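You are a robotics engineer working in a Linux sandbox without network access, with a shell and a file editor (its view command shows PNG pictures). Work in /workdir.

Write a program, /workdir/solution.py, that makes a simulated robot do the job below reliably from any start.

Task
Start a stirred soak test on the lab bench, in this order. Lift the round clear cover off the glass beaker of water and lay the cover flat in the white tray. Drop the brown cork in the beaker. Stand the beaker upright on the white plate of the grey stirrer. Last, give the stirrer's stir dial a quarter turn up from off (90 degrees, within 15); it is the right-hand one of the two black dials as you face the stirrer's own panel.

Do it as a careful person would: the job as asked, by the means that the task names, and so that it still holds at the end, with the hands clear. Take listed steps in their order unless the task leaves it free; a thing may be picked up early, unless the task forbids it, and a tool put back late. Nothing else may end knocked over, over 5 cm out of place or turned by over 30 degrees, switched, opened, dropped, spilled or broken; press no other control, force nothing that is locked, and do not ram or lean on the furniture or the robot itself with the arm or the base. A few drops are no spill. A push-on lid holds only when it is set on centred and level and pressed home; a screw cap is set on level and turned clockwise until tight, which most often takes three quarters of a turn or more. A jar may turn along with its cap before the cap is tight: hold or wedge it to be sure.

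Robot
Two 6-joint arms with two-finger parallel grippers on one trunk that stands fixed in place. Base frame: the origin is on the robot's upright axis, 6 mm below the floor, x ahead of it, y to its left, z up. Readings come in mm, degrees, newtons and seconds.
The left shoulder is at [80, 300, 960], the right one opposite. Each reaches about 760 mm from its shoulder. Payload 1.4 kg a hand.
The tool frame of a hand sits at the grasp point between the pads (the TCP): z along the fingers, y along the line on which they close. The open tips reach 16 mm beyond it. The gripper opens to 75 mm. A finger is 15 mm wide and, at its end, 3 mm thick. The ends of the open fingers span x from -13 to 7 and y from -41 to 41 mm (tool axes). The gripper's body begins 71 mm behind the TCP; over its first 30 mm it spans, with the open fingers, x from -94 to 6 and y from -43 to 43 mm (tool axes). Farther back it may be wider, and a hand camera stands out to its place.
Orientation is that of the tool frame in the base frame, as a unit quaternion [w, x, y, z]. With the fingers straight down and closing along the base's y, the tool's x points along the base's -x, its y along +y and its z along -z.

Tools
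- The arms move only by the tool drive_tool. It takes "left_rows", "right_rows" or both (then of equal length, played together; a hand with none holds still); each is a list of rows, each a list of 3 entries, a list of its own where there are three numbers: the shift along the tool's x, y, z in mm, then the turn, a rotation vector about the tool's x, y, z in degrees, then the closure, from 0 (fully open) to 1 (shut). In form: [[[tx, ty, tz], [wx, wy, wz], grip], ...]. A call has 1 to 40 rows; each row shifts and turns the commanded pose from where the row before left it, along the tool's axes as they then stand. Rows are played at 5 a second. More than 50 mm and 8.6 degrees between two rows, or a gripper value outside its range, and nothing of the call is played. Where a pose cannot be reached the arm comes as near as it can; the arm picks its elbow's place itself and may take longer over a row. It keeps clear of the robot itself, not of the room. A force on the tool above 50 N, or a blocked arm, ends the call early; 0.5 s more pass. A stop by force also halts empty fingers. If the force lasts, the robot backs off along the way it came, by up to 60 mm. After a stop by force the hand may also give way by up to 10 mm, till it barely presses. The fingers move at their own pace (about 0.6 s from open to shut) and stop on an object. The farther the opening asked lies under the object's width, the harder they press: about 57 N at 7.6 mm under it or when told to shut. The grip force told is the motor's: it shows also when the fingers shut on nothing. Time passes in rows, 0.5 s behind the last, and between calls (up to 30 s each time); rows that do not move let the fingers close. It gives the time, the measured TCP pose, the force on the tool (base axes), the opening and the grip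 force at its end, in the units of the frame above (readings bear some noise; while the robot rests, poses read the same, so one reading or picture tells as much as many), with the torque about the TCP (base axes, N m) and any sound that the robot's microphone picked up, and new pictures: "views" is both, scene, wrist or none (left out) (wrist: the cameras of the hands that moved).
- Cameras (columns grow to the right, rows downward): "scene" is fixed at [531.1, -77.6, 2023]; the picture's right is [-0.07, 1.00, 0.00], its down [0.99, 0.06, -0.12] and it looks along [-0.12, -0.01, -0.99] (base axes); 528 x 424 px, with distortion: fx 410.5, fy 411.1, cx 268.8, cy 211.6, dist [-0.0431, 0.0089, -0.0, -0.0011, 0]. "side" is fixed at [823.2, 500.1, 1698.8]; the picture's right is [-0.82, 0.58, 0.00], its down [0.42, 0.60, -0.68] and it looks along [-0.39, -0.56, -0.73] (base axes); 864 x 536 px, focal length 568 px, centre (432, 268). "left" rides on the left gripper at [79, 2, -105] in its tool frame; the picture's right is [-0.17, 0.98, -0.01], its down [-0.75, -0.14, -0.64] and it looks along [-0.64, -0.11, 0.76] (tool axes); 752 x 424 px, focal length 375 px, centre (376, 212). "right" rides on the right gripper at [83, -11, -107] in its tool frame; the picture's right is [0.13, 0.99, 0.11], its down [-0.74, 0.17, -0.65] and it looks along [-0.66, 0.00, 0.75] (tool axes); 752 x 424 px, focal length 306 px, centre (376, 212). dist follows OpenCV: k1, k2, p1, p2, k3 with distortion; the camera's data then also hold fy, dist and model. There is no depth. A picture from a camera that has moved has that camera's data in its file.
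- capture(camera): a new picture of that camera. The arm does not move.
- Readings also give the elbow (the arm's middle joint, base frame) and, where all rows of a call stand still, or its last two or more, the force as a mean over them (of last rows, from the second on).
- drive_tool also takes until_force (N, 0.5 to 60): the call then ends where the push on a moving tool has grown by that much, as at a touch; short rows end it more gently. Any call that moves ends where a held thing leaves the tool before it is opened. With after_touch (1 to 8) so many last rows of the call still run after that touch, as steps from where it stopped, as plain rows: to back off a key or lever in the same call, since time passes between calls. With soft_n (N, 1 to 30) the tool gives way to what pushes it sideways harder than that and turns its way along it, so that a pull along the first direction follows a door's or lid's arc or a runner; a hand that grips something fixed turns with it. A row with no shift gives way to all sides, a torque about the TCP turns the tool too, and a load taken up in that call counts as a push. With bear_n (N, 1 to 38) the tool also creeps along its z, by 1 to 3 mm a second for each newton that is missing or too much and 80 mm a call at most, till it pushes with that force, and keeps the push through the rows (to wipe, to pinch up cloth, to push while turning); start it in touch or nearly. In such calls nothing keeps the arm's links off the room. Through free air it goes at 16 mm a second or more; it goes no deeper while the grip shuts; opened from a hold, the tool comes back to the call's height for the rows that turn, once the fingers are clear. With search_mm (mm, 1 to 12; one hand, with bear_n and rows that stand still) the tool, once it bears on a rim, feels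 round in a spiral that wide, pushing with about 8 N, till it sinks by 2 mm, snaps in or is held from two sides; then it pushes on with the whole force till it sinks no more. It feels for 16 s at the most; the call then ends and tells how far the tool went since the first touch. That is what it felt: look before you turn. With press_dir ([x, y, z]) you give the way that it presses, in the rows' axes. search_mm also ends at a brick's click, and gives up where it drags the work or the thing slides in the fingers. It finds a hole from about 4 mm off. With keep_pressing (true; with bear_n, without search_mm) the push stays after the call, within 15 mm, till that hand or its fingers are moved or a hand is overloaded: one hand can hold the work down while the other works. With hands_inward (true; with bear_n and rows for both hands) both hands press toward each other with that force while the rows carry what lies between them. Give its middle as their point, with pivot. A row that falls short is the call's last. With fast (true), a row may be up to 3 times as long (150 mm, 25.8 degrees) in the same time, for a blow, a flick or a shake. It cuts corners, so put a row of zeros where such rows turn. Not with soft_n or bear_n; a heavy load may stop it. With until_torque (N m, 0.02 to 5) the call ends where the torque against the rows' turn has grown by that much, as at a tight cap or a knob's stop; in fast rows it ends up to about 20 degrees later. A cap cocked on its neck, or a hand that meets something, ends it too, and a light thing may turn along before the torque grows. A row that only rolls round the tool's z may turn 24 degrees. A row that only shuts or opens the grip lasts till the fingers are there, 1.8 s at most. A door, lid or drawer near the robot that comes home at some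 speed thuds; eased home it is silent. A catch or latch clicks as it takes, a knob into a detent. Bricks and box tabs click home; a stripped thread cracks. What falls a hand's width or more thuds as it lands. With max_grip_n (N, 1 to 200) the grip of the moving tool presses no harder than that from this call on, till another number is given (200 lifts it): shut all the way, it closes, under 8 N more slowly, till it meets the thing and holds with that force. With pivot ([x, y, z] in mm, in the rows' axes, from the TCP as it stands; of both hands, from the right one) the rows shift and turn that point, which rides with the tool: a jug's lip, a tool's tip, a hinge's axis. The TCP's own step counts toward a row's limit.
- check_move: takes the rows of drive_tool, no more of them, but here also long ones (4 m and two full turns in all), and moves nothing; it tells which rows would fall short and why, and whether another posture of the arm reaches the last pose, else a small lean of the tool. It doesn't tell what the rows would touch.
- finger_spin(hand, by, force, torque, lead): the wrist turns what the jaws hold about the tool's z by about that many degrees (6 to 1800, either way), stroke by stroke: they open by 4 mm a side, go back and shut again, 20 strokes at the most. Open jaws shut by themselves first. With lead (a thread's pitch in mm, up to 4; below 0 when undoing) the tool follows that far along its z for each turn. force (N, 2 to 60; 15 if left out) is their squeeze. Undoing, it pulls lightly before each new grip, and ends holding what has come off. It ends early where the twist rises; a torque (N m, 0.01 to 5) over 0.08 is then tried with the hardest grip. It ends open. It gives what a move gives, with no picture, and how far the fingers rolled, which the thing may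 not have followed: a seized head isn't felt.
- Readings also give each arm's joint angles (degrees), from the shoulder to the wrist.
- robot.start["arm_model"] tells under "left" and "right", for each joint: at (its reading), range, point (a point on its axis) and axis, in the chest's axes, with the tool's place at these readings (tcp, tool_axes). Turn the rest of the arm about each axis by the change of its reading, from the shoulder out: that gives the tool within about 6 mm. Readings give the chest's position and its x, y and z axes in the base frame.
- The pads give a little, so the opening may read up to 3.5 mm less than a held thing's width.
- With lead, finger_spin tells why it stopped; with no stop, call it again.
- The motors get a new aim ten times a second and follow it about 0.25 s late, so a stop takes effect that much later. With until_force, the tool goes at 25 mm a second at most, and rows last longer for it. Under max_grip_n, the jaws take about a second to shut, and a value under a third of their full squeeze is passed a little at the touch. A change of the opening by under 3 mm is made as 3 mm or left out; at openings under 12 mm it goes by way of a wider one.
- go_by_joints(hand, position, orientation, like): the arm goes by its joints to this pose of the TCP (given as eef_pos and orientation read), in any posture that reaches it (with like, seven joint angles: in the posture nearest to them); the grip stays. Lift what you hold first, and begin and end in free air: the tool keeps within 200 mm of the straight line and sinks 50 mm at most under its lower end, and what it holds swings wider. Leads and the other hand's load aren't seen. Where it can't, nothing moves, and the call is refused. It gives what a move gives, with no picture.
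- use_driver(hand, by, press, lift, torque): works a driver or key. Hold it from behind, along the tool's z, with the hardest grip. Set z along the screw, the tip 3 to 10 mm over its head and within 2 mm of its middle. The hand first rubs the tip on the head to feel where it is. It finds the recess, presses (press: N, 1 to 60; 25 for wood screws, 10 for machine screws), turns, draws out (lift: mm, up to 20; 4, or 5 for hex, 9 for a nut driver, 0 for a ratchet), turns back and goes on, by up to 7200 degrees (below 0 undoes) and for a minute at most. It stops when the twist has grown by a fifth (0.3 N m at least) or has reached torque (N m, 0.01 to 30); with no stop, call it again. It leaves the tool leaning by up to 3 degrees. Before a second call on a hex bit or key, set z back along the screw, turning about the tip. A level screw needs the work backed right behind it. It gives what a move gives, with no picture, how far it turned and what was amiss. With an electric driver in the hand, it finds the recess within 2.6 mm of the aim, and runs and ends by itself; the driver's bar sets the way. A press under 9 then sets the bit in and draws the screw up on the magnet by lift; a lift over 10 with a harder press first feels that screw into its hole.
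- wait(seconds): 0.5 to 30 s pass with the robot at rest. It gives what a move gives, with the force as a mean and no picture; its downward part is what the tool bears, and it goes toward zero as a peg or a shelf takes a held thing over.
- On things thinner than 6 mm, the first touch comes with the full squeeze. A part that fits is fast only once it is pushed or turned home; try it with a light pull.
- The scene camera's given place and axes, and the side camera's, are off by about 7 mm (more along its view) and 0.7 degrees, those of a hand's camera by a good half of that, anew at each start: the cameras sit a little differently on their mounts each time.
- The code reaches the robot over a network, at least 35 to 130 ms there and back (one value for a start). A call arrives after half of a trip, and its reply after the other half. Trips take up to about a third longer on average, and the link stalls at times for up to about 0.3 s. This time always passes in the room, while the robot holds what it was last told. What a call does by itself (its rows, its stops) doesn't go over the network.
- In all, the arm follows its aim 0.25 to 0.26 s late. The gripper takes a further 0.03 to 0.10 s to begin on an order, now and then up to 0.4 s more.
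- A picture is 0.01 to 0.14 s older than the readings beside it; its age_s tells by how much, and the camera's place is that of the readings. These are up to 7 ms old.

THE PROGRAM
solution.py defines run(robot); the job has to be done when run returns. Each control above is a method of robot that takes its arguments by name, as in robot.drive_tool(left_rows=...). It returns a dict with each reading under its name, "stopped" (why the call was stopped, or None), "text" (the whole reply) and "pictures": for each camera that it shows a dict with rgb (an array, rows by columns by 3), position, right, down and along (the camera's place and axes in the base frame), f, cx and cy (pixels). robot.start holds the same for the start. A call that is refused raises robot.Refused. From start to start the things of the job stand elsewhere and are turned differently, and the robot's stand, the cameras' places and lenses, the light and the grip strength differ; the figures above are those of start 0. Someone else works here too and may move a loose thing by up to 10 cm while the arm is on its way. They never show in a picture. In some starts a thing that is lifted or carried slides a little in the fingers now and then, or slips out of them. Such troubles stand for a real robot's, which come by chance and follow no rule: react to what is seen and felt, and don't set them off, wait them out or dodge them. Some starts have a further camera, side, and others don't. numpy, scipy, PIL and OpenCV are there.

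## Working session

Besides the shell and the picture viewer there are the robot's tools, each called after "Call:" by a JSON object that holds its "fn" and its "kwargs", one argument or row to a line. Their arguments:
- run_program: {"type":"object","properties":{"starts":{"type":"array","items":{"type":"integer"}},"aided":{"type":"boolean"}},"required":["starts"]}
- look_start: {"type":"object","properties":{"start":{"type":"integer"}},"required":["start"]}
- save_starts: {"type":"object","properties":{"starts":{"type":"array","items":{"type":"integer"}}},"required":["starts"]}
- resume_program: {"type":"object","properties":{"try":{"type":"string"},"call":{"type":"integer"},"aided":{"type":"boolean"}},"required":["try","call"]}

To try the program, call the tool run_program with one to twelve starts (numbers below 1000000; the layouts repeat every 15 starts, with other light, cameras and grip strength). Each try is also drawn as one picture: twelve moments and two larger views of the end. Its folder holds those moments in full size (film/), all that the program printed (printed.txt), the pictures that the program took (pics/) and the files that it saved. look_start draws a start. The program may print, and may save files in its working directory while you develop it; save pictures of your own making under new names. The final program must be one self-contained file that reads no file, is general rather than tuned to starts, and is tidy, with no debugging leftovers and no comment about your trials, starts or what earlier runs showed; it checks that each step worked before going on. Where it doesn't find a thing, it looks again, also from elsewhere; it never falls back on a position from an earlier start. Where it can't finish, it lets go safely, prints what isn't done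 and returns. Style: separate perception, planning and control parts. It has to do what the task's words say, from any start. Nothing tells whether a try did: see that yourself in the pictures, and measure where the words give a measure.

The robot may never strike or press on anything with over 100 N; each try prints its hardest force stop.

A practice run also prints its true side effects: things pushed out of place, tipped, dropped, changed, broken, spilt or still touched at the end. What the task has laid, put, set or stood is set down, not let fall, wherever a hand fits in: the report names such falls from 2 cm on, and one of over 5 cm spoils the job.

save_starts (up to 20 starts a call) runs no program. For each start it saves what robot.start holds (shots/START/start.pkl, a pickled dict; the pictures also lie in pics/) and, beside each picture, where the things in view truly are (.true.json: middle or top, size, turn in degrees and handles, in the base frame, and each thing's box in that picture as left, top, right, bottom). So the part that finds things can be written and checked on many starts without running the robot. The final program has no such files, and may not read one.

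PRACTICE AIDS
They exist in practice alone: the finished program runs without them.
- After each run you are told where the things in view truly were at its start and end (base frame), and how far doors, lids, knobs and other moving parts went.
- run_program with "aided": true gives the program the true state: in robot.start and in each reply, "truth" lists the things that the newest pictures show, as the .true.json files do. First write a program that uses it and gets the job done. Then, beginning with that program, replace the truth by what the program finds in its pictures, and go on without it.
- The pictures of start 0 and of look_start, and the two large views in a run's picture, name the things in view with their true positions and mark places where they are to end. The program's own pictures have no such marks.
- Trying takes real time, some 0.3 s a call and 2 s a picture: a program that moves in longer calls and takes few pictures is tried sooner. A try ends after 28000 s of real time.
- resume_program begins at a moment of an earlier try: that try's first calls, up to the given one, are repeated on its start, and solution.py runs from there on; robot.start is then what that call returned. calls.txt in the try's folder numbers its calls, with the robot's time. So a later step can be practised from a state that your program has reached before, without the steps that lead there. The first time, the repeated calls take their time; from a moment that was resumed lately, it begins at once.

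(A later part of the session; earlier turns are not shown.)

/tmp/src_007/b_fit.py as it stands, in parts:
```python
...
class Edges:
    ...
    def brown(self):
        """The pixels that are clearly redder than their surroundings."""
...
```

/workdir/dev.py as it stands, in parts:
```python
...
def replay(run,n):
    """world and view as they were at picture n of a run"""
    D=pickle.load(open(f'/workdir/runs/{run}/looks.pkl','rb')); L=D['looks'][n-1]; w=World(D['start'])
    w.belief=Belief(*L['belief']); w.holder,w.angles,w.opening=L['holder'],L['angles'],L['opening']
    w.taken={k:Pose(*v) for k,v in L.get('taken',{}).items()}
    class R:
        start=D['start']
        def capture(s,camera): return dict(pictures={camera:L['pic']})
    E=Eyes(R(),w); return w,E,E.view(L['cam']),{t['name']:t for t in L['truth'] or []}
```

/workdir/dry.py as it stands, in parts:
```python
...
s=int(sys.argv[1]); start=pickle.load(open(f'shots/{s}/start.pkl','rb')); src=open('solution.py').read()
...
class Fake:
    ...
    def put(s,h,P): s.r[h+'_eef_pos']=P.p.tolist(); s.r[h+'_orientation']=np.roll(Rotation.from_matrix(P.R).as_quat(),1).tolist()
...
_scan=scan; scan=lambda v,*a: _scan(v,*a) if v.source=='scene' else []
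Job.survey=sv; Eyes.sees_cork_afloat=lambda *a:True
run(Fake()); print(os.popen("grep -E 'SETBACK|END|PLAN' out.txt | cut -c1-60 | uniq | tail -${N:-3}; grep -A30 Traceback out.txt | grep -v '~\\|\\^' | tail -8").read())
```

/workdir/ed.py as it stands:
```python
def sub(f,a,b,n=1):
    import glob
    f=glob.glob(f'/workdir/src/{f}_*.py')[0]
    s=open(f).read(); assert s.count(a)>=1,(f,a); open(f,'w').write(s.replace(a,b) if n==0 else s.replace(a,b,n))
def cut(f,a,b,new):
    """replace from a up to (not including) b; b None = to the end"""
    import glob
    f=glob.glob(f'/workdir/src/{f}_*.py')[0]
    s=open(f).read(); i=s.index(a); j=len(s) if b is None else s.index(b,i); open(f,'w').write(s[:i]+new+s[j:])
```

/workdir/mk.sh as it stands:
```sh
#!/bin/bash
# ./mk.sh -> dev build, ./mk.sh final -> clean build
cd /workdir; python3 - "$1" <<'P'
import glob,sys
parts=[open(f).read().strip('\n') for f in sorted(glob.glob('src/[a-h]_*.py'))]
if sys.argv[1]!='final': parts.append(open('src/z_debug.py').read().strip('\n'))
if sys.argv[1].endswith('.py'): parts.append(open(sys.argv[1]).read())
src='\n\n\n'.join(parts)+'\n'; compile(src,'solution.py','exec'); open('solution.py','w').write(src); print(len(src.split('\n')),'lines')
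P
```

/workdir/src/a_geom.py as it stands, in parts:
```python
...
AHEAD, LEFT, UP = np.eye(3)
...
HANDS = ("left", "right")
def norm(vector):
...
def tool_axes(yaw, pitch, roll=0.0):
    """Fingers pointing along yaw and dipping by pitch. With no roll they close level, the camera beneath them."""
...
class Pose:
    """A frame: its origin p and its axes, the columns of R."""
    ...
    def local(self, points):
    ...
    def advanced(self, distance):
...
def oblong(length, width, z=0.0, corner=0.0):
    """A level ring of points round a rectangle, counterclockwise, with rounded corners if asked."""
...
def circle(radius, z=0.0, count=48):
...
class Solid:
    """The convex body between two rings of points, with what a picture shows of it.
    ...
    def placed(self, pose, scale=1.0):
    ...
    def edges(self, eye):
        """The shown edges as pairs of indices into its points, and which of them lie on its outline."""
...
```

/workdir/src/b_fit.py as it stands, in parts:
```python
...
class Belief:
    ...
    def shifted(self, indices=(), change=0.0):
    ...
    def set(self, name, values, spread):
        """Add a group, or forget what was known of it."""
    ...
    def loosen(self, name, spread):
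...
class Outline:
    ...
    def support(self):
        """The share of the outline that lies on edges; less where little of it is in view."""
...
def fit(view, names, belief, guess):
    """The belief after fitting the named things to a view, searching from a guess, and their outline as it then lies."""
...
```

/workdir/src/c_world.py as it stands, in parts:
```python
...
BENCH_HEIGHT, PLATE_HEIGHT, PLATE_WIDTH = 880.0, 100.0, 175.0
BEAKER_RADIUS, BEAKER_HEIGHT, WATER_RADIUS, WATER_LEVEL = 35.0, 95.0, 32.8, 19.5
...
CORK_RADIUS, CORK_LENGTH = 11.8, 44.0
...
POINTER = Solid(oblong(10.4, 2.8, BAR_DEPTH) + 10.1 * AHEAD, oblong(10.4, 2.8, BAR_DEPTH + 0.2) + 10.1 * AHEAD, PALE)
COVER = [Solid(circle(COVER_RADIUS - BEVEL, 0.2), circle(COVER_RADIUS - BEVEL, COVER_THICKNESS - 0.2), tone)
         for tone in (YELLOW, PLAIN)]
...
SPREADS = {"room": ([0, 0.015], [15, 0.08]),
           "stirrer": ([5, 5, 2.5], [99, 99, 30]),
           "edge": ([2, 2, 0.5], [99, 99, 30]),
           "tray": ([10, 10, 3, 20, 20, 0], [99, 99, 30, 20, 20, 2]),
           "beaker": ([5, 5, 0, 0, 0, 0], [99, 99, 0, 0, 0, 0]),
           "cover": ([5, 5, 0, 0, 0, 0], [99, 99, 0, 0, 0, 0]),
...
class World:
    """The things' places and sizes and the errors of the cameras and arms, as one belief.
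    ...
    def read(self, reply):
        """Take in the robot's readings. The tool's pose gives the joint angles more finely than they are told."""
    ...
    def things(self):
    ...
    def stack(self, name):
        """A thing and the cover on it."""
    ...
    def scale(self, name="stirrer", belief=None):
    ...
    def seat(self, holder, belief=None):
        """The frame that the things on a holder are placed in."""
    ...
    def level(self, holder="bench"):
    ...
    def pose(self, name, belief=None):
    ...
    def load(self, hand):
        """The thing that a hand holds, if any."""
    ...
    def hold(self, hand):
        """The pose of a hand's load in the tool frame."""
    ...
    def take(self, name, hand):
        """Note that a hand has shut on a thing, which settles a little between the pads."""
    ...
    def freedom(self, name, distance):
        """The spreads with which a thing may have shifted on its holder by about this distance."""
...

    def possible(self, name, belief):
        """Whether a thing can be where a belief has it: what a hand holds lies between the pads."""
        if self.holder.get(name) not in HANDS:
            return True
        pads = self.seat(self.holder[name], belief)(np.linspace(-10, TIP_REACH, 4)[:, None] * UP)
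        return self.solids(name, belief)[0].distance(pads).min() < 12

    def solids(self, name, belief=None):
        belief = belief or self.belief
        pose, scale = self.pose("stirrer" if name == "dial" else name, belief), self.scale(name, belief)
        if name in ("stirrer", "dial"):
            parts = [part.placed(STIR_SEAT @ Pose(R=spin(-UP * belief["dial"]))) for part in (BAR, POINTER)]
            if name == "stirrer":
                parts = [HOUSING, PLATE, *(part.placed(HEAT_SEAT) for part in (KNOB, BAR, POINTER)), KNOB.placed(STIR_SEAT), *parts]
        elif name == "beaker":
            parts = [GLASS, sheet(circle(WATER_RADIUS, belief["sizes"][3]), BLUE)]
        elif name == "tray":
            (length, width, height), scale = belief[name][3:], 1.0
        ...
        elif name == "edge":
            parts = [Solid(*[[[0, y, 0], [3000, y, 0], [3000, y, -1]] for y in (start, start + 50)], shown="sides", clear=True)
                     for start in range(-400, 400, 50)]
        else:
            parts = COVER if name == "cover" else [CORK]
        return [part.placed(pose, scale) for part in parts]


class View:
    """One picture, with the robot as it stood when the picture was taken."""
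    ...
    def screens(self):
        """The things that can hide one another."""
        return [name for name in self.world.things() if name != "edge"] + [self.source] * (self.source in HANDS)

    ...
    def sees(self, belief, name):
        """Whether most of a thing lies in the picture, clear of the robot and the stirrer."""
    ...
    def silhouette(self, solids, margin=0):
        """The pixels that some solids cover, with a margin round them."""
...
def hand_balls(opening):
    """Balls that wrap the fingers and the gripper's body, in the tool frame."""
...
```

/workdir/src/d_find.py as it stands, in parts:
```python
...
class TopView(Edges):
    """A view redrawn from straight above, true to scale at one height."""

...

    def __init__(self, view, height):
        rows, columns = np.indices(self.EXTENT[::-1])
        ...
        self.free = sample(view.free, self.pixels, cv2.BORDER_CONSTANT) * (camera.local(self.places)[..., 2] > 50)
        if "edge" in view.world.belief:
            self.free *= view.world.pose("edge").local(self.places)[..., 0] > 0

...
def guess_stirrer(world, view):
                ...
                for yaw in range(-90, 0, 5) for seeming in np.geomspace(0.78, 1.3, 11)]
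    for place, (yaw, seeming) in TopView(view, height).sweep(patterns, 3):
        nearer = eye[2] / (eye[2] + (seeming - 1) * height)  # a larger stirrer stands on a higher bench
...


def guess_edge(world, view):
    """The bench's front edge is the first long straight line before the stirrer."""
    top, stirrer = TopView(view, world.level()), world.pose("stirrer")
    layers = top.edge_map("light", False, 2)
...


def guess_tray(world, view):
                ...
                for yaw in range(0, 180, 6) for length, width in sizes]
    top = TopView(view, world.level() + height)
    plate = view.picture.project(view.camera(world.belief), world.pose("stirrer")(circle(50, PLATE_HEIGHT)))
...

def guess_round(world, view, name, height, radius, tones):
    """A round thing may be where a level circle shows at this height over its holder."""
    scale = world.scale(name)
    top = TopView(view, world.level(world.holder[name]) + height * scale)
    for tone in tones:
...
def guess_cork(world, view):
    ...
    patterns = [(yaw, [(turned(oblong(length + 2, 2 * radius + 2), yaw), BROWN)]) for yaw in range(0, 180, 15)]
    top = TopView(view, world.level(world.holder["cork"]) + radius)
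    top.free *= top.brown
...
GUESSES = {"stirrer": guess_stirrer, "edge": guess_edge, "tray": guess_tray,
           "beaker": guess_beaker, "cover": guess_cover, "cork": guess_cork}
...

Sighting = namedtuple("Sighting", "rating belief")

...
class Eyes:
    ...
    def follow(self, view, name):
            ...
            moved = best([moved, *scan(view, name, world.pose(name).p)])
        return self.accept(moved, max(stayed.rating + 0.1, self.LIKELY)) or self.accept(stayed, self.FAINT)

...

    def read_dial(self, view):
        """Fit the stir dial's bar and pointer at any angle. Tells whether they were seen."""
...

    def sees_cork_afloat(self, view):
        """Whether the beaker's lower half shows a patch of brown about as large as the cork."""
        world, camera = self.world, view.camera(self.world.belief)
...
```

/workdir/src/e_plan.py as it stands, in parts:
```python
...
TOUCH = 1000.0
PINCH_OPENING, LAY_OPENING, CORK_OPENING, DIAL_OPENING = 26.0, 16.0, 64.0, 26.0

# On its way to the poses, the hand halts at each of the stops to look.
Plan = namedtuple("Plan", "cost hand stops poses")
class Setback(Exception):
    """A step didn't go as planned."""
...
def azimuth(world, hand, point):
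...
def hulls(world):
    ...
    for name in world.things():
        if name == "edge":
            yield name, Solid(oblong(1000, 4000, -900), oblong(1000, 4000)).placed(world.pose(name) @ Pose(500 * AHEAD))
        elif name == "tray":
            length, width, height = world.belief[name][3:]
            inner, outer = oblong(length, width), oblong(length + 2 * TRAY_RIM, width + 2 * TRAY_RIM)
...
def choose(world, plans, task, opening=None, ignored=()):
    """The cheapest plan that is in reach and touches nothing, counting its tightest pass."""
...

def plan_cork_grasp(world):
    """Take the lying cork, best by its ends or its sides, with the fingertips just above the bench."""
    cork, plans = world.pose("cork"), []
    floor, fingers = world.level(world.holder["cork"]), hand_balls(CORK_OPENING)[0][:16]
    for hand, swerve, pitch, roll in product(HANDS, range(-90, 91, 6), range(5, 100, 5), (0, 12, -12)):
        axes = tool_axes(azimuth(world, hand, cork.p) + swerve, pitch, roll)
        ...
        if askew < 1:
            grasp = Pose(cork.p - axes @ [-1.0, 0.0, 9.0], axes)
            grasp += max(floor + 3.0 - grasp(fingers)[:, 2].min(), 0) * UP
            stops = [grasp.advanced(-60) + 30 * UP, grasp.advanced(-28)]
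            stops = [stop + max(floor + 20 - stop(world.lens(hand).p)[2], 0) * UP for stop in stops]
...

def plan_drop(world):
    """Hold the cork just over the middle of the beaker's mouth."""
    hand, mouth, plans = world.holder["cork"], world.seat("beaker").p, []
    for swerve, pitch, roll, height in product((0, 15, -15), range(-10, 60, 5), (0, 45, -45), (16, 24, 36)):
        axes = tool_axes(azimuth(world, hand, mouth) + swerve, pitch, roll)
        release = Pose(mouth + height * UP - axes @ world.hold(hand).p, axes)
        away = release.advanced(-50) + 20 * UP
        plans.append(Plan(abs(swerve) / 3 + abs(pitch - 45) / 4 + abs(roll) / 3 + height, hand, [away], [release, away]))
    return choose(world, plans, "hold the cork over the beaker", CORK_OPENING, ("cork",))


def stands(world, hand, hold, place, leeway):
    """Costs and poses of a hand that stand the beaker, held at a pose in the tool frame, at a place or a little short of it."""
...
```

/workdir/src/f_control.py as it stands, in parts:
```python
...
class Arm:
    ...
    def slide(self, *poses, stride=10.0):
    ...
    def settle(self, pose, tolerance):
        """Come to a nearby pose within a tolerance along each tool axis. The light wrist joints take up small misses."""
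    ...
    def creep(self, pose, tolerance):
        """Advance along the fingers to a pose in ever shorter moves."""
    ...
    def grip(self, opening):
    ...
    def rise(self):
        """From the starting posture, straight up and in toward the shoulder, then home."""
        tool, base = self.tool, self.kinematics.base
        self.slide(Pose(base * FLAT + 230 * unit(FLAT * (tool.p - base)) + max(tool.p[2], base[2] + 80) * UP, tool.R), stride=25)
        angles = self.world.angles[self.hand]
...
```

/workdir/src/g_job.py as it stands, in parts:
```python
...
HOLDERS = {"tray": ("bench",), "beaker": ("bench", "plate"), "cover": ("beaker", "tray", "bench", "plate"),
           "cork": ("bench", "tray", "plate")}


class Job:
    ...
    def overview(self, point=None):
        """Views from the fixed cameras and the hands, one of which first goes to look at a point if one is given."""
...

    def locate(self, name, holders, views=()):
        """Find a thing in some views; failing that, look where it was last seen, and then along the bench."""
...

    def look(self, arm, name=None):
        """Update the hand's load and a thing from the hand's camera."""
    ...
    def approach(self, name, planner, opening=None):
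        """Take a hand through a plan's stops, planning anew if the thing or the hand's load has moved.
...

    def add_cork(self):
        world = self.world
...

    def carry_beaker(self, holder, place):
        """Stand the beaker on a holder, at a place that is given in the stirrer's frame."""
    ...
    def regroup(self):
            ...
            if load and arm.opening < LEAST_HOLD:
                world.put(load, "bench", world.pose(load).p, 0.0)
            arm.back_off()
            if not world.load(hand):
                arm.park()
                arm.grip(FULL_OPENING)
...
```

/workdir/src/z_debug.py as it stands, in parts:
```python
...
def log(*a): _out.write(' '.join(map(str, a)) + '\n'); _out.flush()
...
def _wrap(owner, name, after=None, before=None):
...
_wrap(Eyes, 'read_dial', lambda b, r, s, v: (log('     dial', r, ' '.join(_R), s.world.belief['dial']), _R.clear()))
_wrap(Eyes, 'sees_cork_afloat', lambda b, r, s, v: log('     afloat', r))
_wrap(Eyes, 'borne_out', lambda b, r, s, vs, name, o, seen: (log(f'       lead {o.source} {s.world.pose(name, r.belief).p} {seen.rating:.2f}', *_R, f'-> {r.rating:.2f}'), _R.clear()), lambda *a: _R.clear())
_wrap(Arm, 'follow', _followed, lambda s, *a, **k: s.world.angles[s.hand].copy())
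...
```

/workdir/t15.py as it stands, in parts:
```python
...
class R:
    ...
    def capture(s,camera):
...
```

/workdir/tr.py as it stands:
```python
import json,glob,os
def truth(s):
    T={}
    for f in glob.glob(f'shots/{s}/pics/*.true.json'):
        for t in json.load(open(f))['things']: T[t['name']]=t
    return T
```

```bash
cd /workdir && cat > /tmp/e1.py <<'E'
import sys; sys.path.insert(0,'/workdir')
from ed import *
# bench slab as a screen
sub('c','''COVER = [Solid''','''BENCH = Solid(oblong(1000, 4000, -900) + 500 * AHEAD, oblong(1000, 4000) + 500 * AHEAD, shown="")
BENCH_EDGE = [Solid(*[[[0, y, 0], [3000, y, 0], [3000, y, -1]] for y in (start, start + 50)], shown="sides", clear=True)
              for start in range(-400, 400, 50)]
COVER = [Solid''')
cut('c','''            parts = [Solid(*[[[0, y, 0], [3000''','''        else:
            parts = COVER''','''            parts = [BENCH, *BENCH_EDGE]
''')
cut('e','''        if name == "edge":''','''            length, width, height = world.belief[name][3:]''','''        if name == "tray":
''')
sub('c','''return [name for name in self.world.things() if name != "edge"] + [self.source]''','''return self.world.things() + [self.source]''')
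sub('c','''    def possible(self''','''    def bears(self, holder, places):
        """Which places lie over the plate, over the tray or over the bare bench."""
        sizes = {"plate": ("stirrer", PLATE_WIDTH * self.scale())}
        if "tray" in self.holder:
            sizes["tray"] = "tray", self.belief["tray"][3:5]
        over = {key: np.all(np.abs(self.pose(name).local(places)[..., :2]) < size / 2, -1) for key, (name, size) in sizes.items()}
        return over[holder] if holder in over else ~np.any(list(over.values()), 0)

    def possible(self''')
# regions
sub('d','''    """A view redrawn from straight above, true to scale at one height."""''','''    """A view redrawn from straight above, true to scale at one height. region tells which places are of interest."""''')
sub('d','def __init__(self, view, height):','def __init__(self, view, height, region=lambda places: True):')
sub('d','''        if "edge" in view.world.belief:''','''        self.free *= region(self.places)
        if "edge" in view.world.belief:''')
for n in 'stirrer edge tray beaker cover cork'.split(): sub('d',f'def guess_{n}(world, view):',f'def guess_{n}(world, view, region):')
sub('d','TopView(view, height).sweep','TopView(view, height, region).sweep')
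sub('d','top, stirrer = TopView(view, world.level()),','top, stirrer = TopView(view, world.level(), region),')
sub('d','TopView(view, world.level() + height)','TopView(view, world.level() + height, region)')
sub('d','guess_round(world, view, ','guess_round(world, view, region, ',0)
sub('d','+ height * scale)','+ height * scale, region)')
sub('d','["cork"]) + radius)','["cork"]) + radius, region)')
cut('d','Sighting = namedtuple','''    def read_dial''','''# A sighting's rating is the share of the thing's outline that lies on edges.
Sighting = namedtuple("Sighting", "rating belief")
PLAIN_SIGHT, CLEAR, SURE, LIKELY, FAINT = 0.7, 0.55, 0.45, 0.35, 0.25
STRAY = 160.0  # how far from its last place a thing is first looked for


def sighting(view, name, belief, guess):
    belief, outline = fit(view, view.world.stack(name), belief, guess)
    return Sighting(outline.support() * view.world.possible(name, belief), belief)


def best(sightings):
    return max(sightings, key=lambda seen: seen.rating, default=Sighting(0.0, None))


def nearby(view, name):
    """A thing fitted where it is believed to be, unless it shows much better close by."""
    world, belief = view.world, view.world.belief
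    stayed = sighting(view, name, belief, belief)
    if stayed.rating > PLAIN_SIGHT:
        return stayed
    anywhere, *guesses = (belief.shifted().loosen(name, world.freedom(name, distance)) for distance in (60, 6, 20))
    moved = best(sighting(view, name, anywhere, guess) for guess in guesses)
    return moved if moved.rating > max(stayed.rating + 0.1, LIKELY) else stayed


def scan(view, name, near):
    """Sightings of a thing on its holder, near a place or, if there is none, all over a view."""
    world = view.world

    def region(places):
        close = near is None or np.linalg.norm((places - near)[..., :2], axis=-1) < STRAY
        return close & (name not in World.LOOSE or world.bears(world.holder[name], places))

    for values in GUESSES[name](world, view, region):
        guess, belief = world.belief.shifted(), world.belief.shifted()
        for group, numbers in values.items():
            guess.set(group, numbers, SPREADS[group][0])
            belief.set(group, numbers, SPREADS[group][1])
        yield sighting(view, name, belief, guess)


def borne_out(views, name, origin, seen):
    """A sighting from one view, fitted to and rated by all other views that should show it."""
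    belief, ratings = seen.belief, [seen.rating]
    for view in views:
        if view is not origin and view.sees(belief, name):
            again = sighting(view, name, belief, belief)
            ratings.append(again.rating)
            if again.rating > FAINT:
                belief = again.belief
    return Sighting(sum(ratings) / (len(ratings) + 0.25), belief)


def hunt(views, name, near):
    """Of a thing's sightings in any of the views, the one that they bear out best together."""
    leads = {}
    for view, seen in sorted(((view, seen) for view in views for seen in scan(view, name, near)), key=lambda lead: -lead[1].rating):
        if seen.rating > FAINT:
            leads.setdefault((view, *np.rint(view.world.pose(name, seen.belief).p[:2] / 15)), (view, seen))
    return best(borne_out(views, name, *lead) for lead in list(leads.values())[:8])


class Eyes:
    """Takes pictures and keeps the world's belief in step with them."""

    def __init__(self, robot, world):
        self.robot, self.world = robot, world
        self.fixed = [camera for camera in ("scene", "side") if camera in robot.start["pictures"]]

    def accept(self, seen, least):
        if seen.rating >= least:
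            self.world.belief = seen.belief
        return seen.rating >= least

    def view(self, source):
        """A new picture, lined up by the hand's own fingers and by the stirrer."""
        world = self.world
        view = View(world, source, self.robot.capture(camera=source)["pictures"][source])
        for name in [source] * (source in HANDS and not world.load(source)) + ["stirrer"] * ("stirrer" in world.holder):
            self.accept(sighting(view, name, world.belief, world.belief), SURE)
        return view

    def follow(self, view, name):
        """Keep track of a thing in a view; the fixed cameras help if it is faint or has moved. Tells whether it was seen."""
        world, place, seen = self.world, self.world.pose(name).p, nearby(view, name)
        if world.holder[name] in HANDS or (seen.rating > CLEAR and norm(world.pose(name, seen.belief).p - place) < 12):
            return self.accept(seen, FAINT)
        views = [view] + [self.view(camera) for camera in self.fixed if camera != view.source]
        stayed = borne_out(views, name, view, sighting(view, name, world.belief, world.belief))
        moved = best([borne_out(views, name, view, nearby(view, name)), hunt(views, name, place)])
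        return self.accept(moved, max(stayed.rating + 0.1, LIKELY)) or self.accept(stayed, FAINT)

    def find(self, views, name, holders=("bench",), near=None, least=SURE):
        """Look in some views for a thing on any of these holders. Tells whether it was found."""
        world, before, found = self.world, dict(self.world.holder), {}
        for holder in holders:
            world.holder[name] = holder
            found[holder] = hunt(views, name, near)
        world.holder[name] = max(found, key=lambda holder: found[holder].rating)
        if self.accept(found[world.holder[name]], least):
            return True
        world.holder = before
        return False

''')
# drop height
cut('e','''def plan_drop''','''def stands''','''def plan_drop(world):
    """Hold the cork over the middle of the beaker's mouth, with the fingers free to open above the rim."""
    hand, mouth, plans = world.holder["cork"], world.seat("beaker").p, []
    for swerve, pitch, roll, gap in product((0, 15, -15), range(-10, 60, 5), (0, 45, -45), (12, 20, 30)):
        axes = tool_axes(azimuth(world, hand, mouth) + swerve, pitch, roll)
        release = fingers_above(Pose(mouth - axes @ world.hold(hand).p, axes), mouth[2] + gap)
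        away = release.advanced(-50) + 20 * UP
        plans.append(Plan(abs(swerve) / 3 + abs(pitch - 45) / 4 + abs(roll) / 3 + gap, hand, [away], [release, away]))
    return choose(world, plans, "hold the cork over the beaker", CORK_OPENING, ("cork",))


''')
sub('e','''def plan_cork_grasp''','''def fingers_above(pose, height):
    """A pose, raised if need be till the fingers, opened for the cork, are above a height."""
    return pose + max(height - pose(CORK_FINGERS)[:, 2].min(), 0) * UP


def plan_cork_grasp''')
sub('e','''    cork, plans = world.pose("cork"), []
    floor, fingers = world.level(world.holder["cork"]), hand_balls(CORK_OPENING)[0][:16]
''','''    cork, floor, plans = world.pose("cork"), world.level(world.holder["cork"]), []
''')
sub('e','''            grasp = Pose(cork.p - axes @ [-1.0, 0.0, 9.0], axes)
            grasp += max(floor + 3.0 - grasp(fingers)[:, 2].min(), 0) * UP
''','''            grasp = fingers_above(Pose(cork.p - axes @ [-1.0, 0.0, 9.0], axes), floor + 3.0)
''')
sub('e','''DIAL_OPENING = 26.0, 16.0, 64.0, 26.0
''','''DIAL_OPENING = 26.0, 16.0, 64.0, 26.0
CORK_FINGERS = hand_balls(CORK_OPENING)[0][:16]
''')
E
python3 /tmp/e1.py; sed -i 's/self\.FAINT/FAINT/' src/d_find.py; grep -n 'Eyes\.[A-Z]\|self\.[A-Z]' src/d_find.py src/g_job.py; grep -h 'seen cover.* tray \|seen beaker.* plate\|seen tray True' runs/011*/out.txt | awk '{m=0; for(i=4;i<=NF&&$i~/^[01]\./;i++) if($i>m)m=$i; a[$2]=a[$2]" "m} END{for(k in a) print k,a[k]}'; grep -h 'seen beaker True.* bench' runs/011*/out.txt | awk '{m=0; for(i=4;i<=NF&&$i~/^[01]\./;i++) if($i>m)m=$i; printf m" "}'
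```

```text
src/d_find.py:11:        rows, columns = np.indices(self.EXTENT[::-1])
src/d_find.py:32:        corners = np.vstack([ring, ring[:1]])[:, :2] / (2 * self.CELL)
src/d_find.py:45:        best = np.zeros((self.EXTENT[1] // 2, self.EXTENT[0] // 2), np.float32)
src/g_job.py:47:        if views and self.eyes.find(views, name, holders) > Eyes.SURE:
src/g_job.py:52:            if self.eyes.find(self.overview(point), name, holders) > Eyes.LIKELY:
src/g_job.py:99:            if not any(eyes.find([view], name) > Eyes.SURE for view in views):
beaker  0.64 0.66 0.61 0.78 0.85 0.67 0.64 0.69 0.57
cover  0.76 0.72 0.66 0.70 0.67 0.88 0.82 0.68 0.74 0 0 0 0 0 0.81 0 0 0 0 0 0.71
tray  0.76 0.55 0.81 0.90 0.71 0.74 0.71 0.76 0.78 0.76 0.67
0.72 0.73 0.63 0.69 0.67 0.66 0.65 0.67 0.71 0.68 0.75 0.75 0.71 0.82 0.82 0.68 0.64 0.73 0.81 0.70 0.67 0.73 0.75 0.73 0.72 0.74 0.81 0.90 0.90 0.70 0.63 0.63 0.63 0.74 0.70 0.70 0.72 0.64 0.71 0.68 0.68 0.65 0.73 0.66 0.64 0.61 0.71 0.73 0.55 0.49 0.72 0.56 0.65 0.67 0.68 0.61 0.59 0.69 0.62 0.69 0.64 0.70 0.65 0.73 0.66 0.64 0.64 0.65 0.72 0.74 0.66 0.67 0.60 0.80 0.49 0.37 
```

```bash
cd /workdir && cat > /tmp/e1.py <<'E'
import sys; sys.path.insert(0,'/workdir')
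from ed import *
cut('g','    def locate(','    def look(','''    def locate(self, name, holders, views):
        """Find a thing in some views, best near its last place; failing that, look closely there and along the bench."""
        world, eyes = self.world, self.eyes
        last = [world.pose(name).p] if name in world.holder else []
        if any(eyes.find(views, name, holders, place, LIKELY) for place in last) or eyes.find(views, name, holders):
            return
        for place in last + list(world.pose("stirrer")(LOOKOUTS)):
            with suppress(Setback):
                views = self.overview(place)
                if eyes.find(views, name, holders) or eyes.find(views, name, holders, place, LIKELY):
                    return
        raise Setback(f"the {name} is nowhere to be seen")

''')
sub('g','''           "cork": ("bench", "tray", "plate")}
''','''           "cork": ("bench", "tray", "plate")}
LOOKOUTS = [[-80, -200, 0], [-100, 200, 0], [-200, 0, 0], [-80, -420, 0]]  # in the stirrer's frame
''')
sub('g','eyes.find([view], name) > Eyes.SURE','eyes.find([view], name)')
cut('g','    def add_cork(','    def carry_beaker(','''    def drop_cork(self):
        world = self.world
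        if world.holder["cork"] not in HANDS:
            arm, (grasp, *away) = self.approach("cork", plan_cork_grasp, CORK_OPENING)
            arm.creep(grasp, [2.0, 3.0, 2.0])
            arm.take("cork", CORK_RADIUS)
            arm.slide(*away)
            self.look(arm)
        arm, (release, away) = self.approach("beaker", plan_drop)
        arm.slide(release + 8 * UP)
        arm.settle(release, 3.0)
        arm.grip(CORK_OPENING)
        del world.holder["cork"]
        arm.slide(release + 15 * UP, away)

    def add_cork(self):
        if "cork" in self.world.holder:
            self.drop_cork()
        views = self.overview(self.world.pose("beaker").p)
        if not self.eyes.follow(views[-1], "beaker"):
            raise Setback("the beaker isn't where it was")
        if not cork_is_afloat(views):
            self.locate("cork", HOLDERS["cork"], views)
            raise Setback("the cork isn't in the beaker")

''')
sub('g','''                world.put(load, "bench", world.pose(load).p, 0.0)
''','''                world.put(load, "bench", world.pose(load).p, 0.0)
                if load == "cork":
                    del world.holder[load]
''')
cut('d','''
    def sees_cork_afloat''',None,'')
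sub('d','''class Eyes:''','''def brown_in_beaker(view):
    """How much brown shows in the beaker's lower half, as a share of the cork's side view."""
    world, camera = view.world, view.camera(view.world.belief)
    beaker, scale = world.pose("beaker"), world.scale("beaker")
    lower_half = Solid(circle(WATER_RADIUS), circle(WATER_RADIUS, BEAKER_HEIGHT / 2)).placed(beaker, scale)
    area = np.sum(view.picture.brown[view.silhouette([lower_half])]) * (camera.local(beaker.p)[2] / view.picture.focal[0]) ** 2
    return area / (2 * CORK_RADIUS * CORK_LENGTH * scale ** 2)


def cork_is_afloat(views):
    """Whether the cork shows in the beaker from two sides, if it is seen from as many: from one, it might lie behind."""
    shown = [brown_in_beaker(view) > 0.2 for view in views if view.sees(view.world.belief, "beaker")]
    return any(shown) and sum(shown) >= min(len(shown), 2)


class Eyes:''')
sub('f','''        tool, base = self.tool, self.kinematics.base
        self.slide(Pose(base''','''        if self.parked:
            return
        tool, base = self.tool, self.kinematics.base
        self.slide(Pose(base''')
sub('z','''_wrap(Eyes, 'sees_cork_afloat', lambda b, r, s, v: log('     afloat', r))''','''_wrap(globals(), 'brown_in_beaker', lambda b, r, v: log(f'     afloat {v.source} {r:.2f}'))''')
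sub('z','''_wrap(Eyes, 'borne_out', lambda b, r, s, vs, name, o, seen: (log(f'       lead {o.source} {s.world''','''_wrap(globals(), 'borne_out', lambda b, r, vs, name, o, seen: (log(f'       lead {o.source} {o.world''')
E
python3 /tmp/e1.py; sed -i 's/Eyes.sees_cork_afloat=lambda \*a:True/cork_is_afloat=lambda *a:True/' dry.py; ./mk.sh && python3 dry.py 9
cat > t17.py <<'E'
from dev import *
import re
for run in sorted(glob.glob('runs/01[01]*')):
    if not os.path.exists(run+'/looks.pkl'): continue
    txt=open(run+'/out.txt').read()
    if 'afloat' not in txt: continue
    n=int(re.findall(r'PIC (\d+)',txt.split('afloat')[0])[-1]); out=[]
    D=pickle.load(open(run+'/looks.pkl','rb'))
    for k in range(n-(2 if 'side' in D['start']['pictures'] else 1),n+1):
        w,E,v,T=replay(D,k); out.append(f"{v.source} {v.sees(w.belief,'beaker')} {brown_in_beaker(v):.2f} r{nearby(v,'beaker').rating:.2f}")
    print(run[5:],*out,sep=' | ')
E
sed -i "s#D=pickle.load(open(f'/workdir/runs/{run}/looks.pkl','rb')); L=D#D=run if isinstance(run,dict) else pickle.load(open(f'/workdir/runs/{run}/looks.pkl','rb')); L=D#" dev.py; python3 t17.py
```

```text
1889 lines
The soak test is running.
  PLAN set the beaker down left c28 y-15 p16 r0 0.0s
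  PLAN turn the stir dial left c13 y23 p9 r0 0.1s
END calls 103 real 17 clock 0.0

010_start11 | scene True 1.59 r0.61 | side False 1.48 r0.58 | right True 1.18 r0.58
010_start16 | scene False 1.01 r0.33 | side True 1.27 r0.55 | right True 1.23 r0.53
010_start21 | scene True 1.56 r0.50 | side False 1.50 r0.66 | right True 1.16 r0.56
010_start24 | scene True 0.38 r0.65 | side True 0.63 r0.53 | right True 0.45 r0.44
010_start29 | scene False 0.39 r0.09 | side True 1.31 r0.66 | right True 1.35 r0.72
011_start20 | scene False 0.66 r0.21 | side True 1.31 r0.41 | right True 1.36 r0.63
011_start31 | scene True 1.64 r0.49 | side True 1.56 r0.71 | right True 1.27 r0.60
011_start32 | scene True 1.65 r0.54 | side True 1.21 r0.40 | left True 1.34 r0.62
011_start33 | scene False 0.54 r0.60 | side True 1.26 r0.71 | right True 1.27 r0.66
011_start34 | scene False 1.40 r0.52 | side True 1.67 r0.67 | left True 1.31 r0.58
011_start36 | scene True 1.80 r0.71 | side True 1.32 r0.69 | right True 1.03 r0.60
011_start37 | scene True 1.61 r0.74 | side True 1.35 r0.68 | right True 1.23 r0.52
011_start38 | scene False 1.14 r0.68 | side True 1.05 r0.61 | right True 1.33 r0.65
011_start39 | scene True 0.00 r0.29 | side True 0.00 r0.12 | right True 0.01 r0.04
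011_start40 | scene True 0.00 r0.04 | side True 0.00 r0.05 | right True 0.00 r0.02
011_start41 | scene True 1.67 r0.60 | side True 1.47 r0.52 | right True 1.26 r0.53
```

```bash
cd /workdir && for s in $(seq 0 19); do ls shots/$s/pics | grep -q side || echo -n "noside:$s "; done; grep -l 'slid' runs/*/out.txt; grep -H 'seen beaker True.* \(left\|right\) ' runs/00[79]*/out.txt | cut -c1-170
./mk.sh
```

```text
runs/007_start12/out.txt:     seen beaker True 0.73 left [660.9  84.  828.1] tilt 3.0 moved [ 1.2 -1.5  1.4] in tool [65.6 -0.4 28.1] dia 66.9
runs/007_start12/out.txt:     seen beaker True 0.62 0.79 0.80 left [670.6 276.8 931.6] tilt 2.8 moved [-0.3 -0.1  0.5] in tool [65.3 -0.6 27.8] dia 66.9
runs/009_start0/out.txt:     seen beaker True 0.85 right [ 637.8 -147.3  954.2] tilt 1.9 moved [-0.  -0.   0.6] in tool [74.3  0.5 40.8] dia 73.9
runs/009_start0/out.txt:     seen beaker True 0.65 0.80 0.79 right [ 522.8 -112.2  961.9] tilt 0.2 moved [0.6 0.3 0.6] in tool [73.5  0.6 41.1] dia 73.8
runs/009_start0/out.txt:     seen beaker True 0.51 0.71 0.50 left [ 532.2 -113.9  955.9] tilt 1.7 moved [ 6.5 -5.  -0.6] in tool [77.6 -1.  33. ] dia 74.0
runs/009_start0/out.txt:     seen beaker True 0.57 0.74 0.54 left [ 690.8   51.3 1053.9] tilt 2.9 moved [ 0.6 -2.  -1.5] in tool [78.9 -2.6 34.6] dia 74.0
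runs/009_start11/out.txt:     seen beaker True 0.80 right [ 676.  -132.7  873.1] tilt 0.4 moved [-0.8 -1.   0.9] in tool [67.   0.7 28.8] dia 67.5
runs/009_start11/out.txt:     seen beaker True 0.83 right [ 582.3 -106.6  872.9] tilt 0.6 moved [-0.1 -0.1 -0.1] in tool [67.1  0.7 28.8] dia 67.5
runs/009_start11/out.txt:     seen beaker True 0.50 0.52 0.44 left [ 580.9 -107.5  884.3] tilt 0.7 moved [ 0.4  1.  -0.1] in tool [65.1  0.  23.7] dia 67.5
runs/009_start11/out.txt:     seen beaker True 0.40 0.44 0.52 left [722.2  51.5 966.2] tilt 0.8 moved [ 12.8 -19.9 -14.4] in tool [72.9 -9.4 48.5] dia 67.5
runs/009_start3/out.txt:     seen beaker True 0.86 right [ 485.5 -512.9  976.5] tilt 1.3 moved [-1.5 -0.1  0.1] in tool [75.6  1.4 48.5] dia 74.9
runs/009_start3/out.txt:     seen beaker True 0.57 0.65 0.64 right [ 631.7 -388.3 1079. ] tilt 1.3 moved [0.1 0.  0.1] in tool [75.5  1.4 48.5] dia 75.0
1889 lines
```

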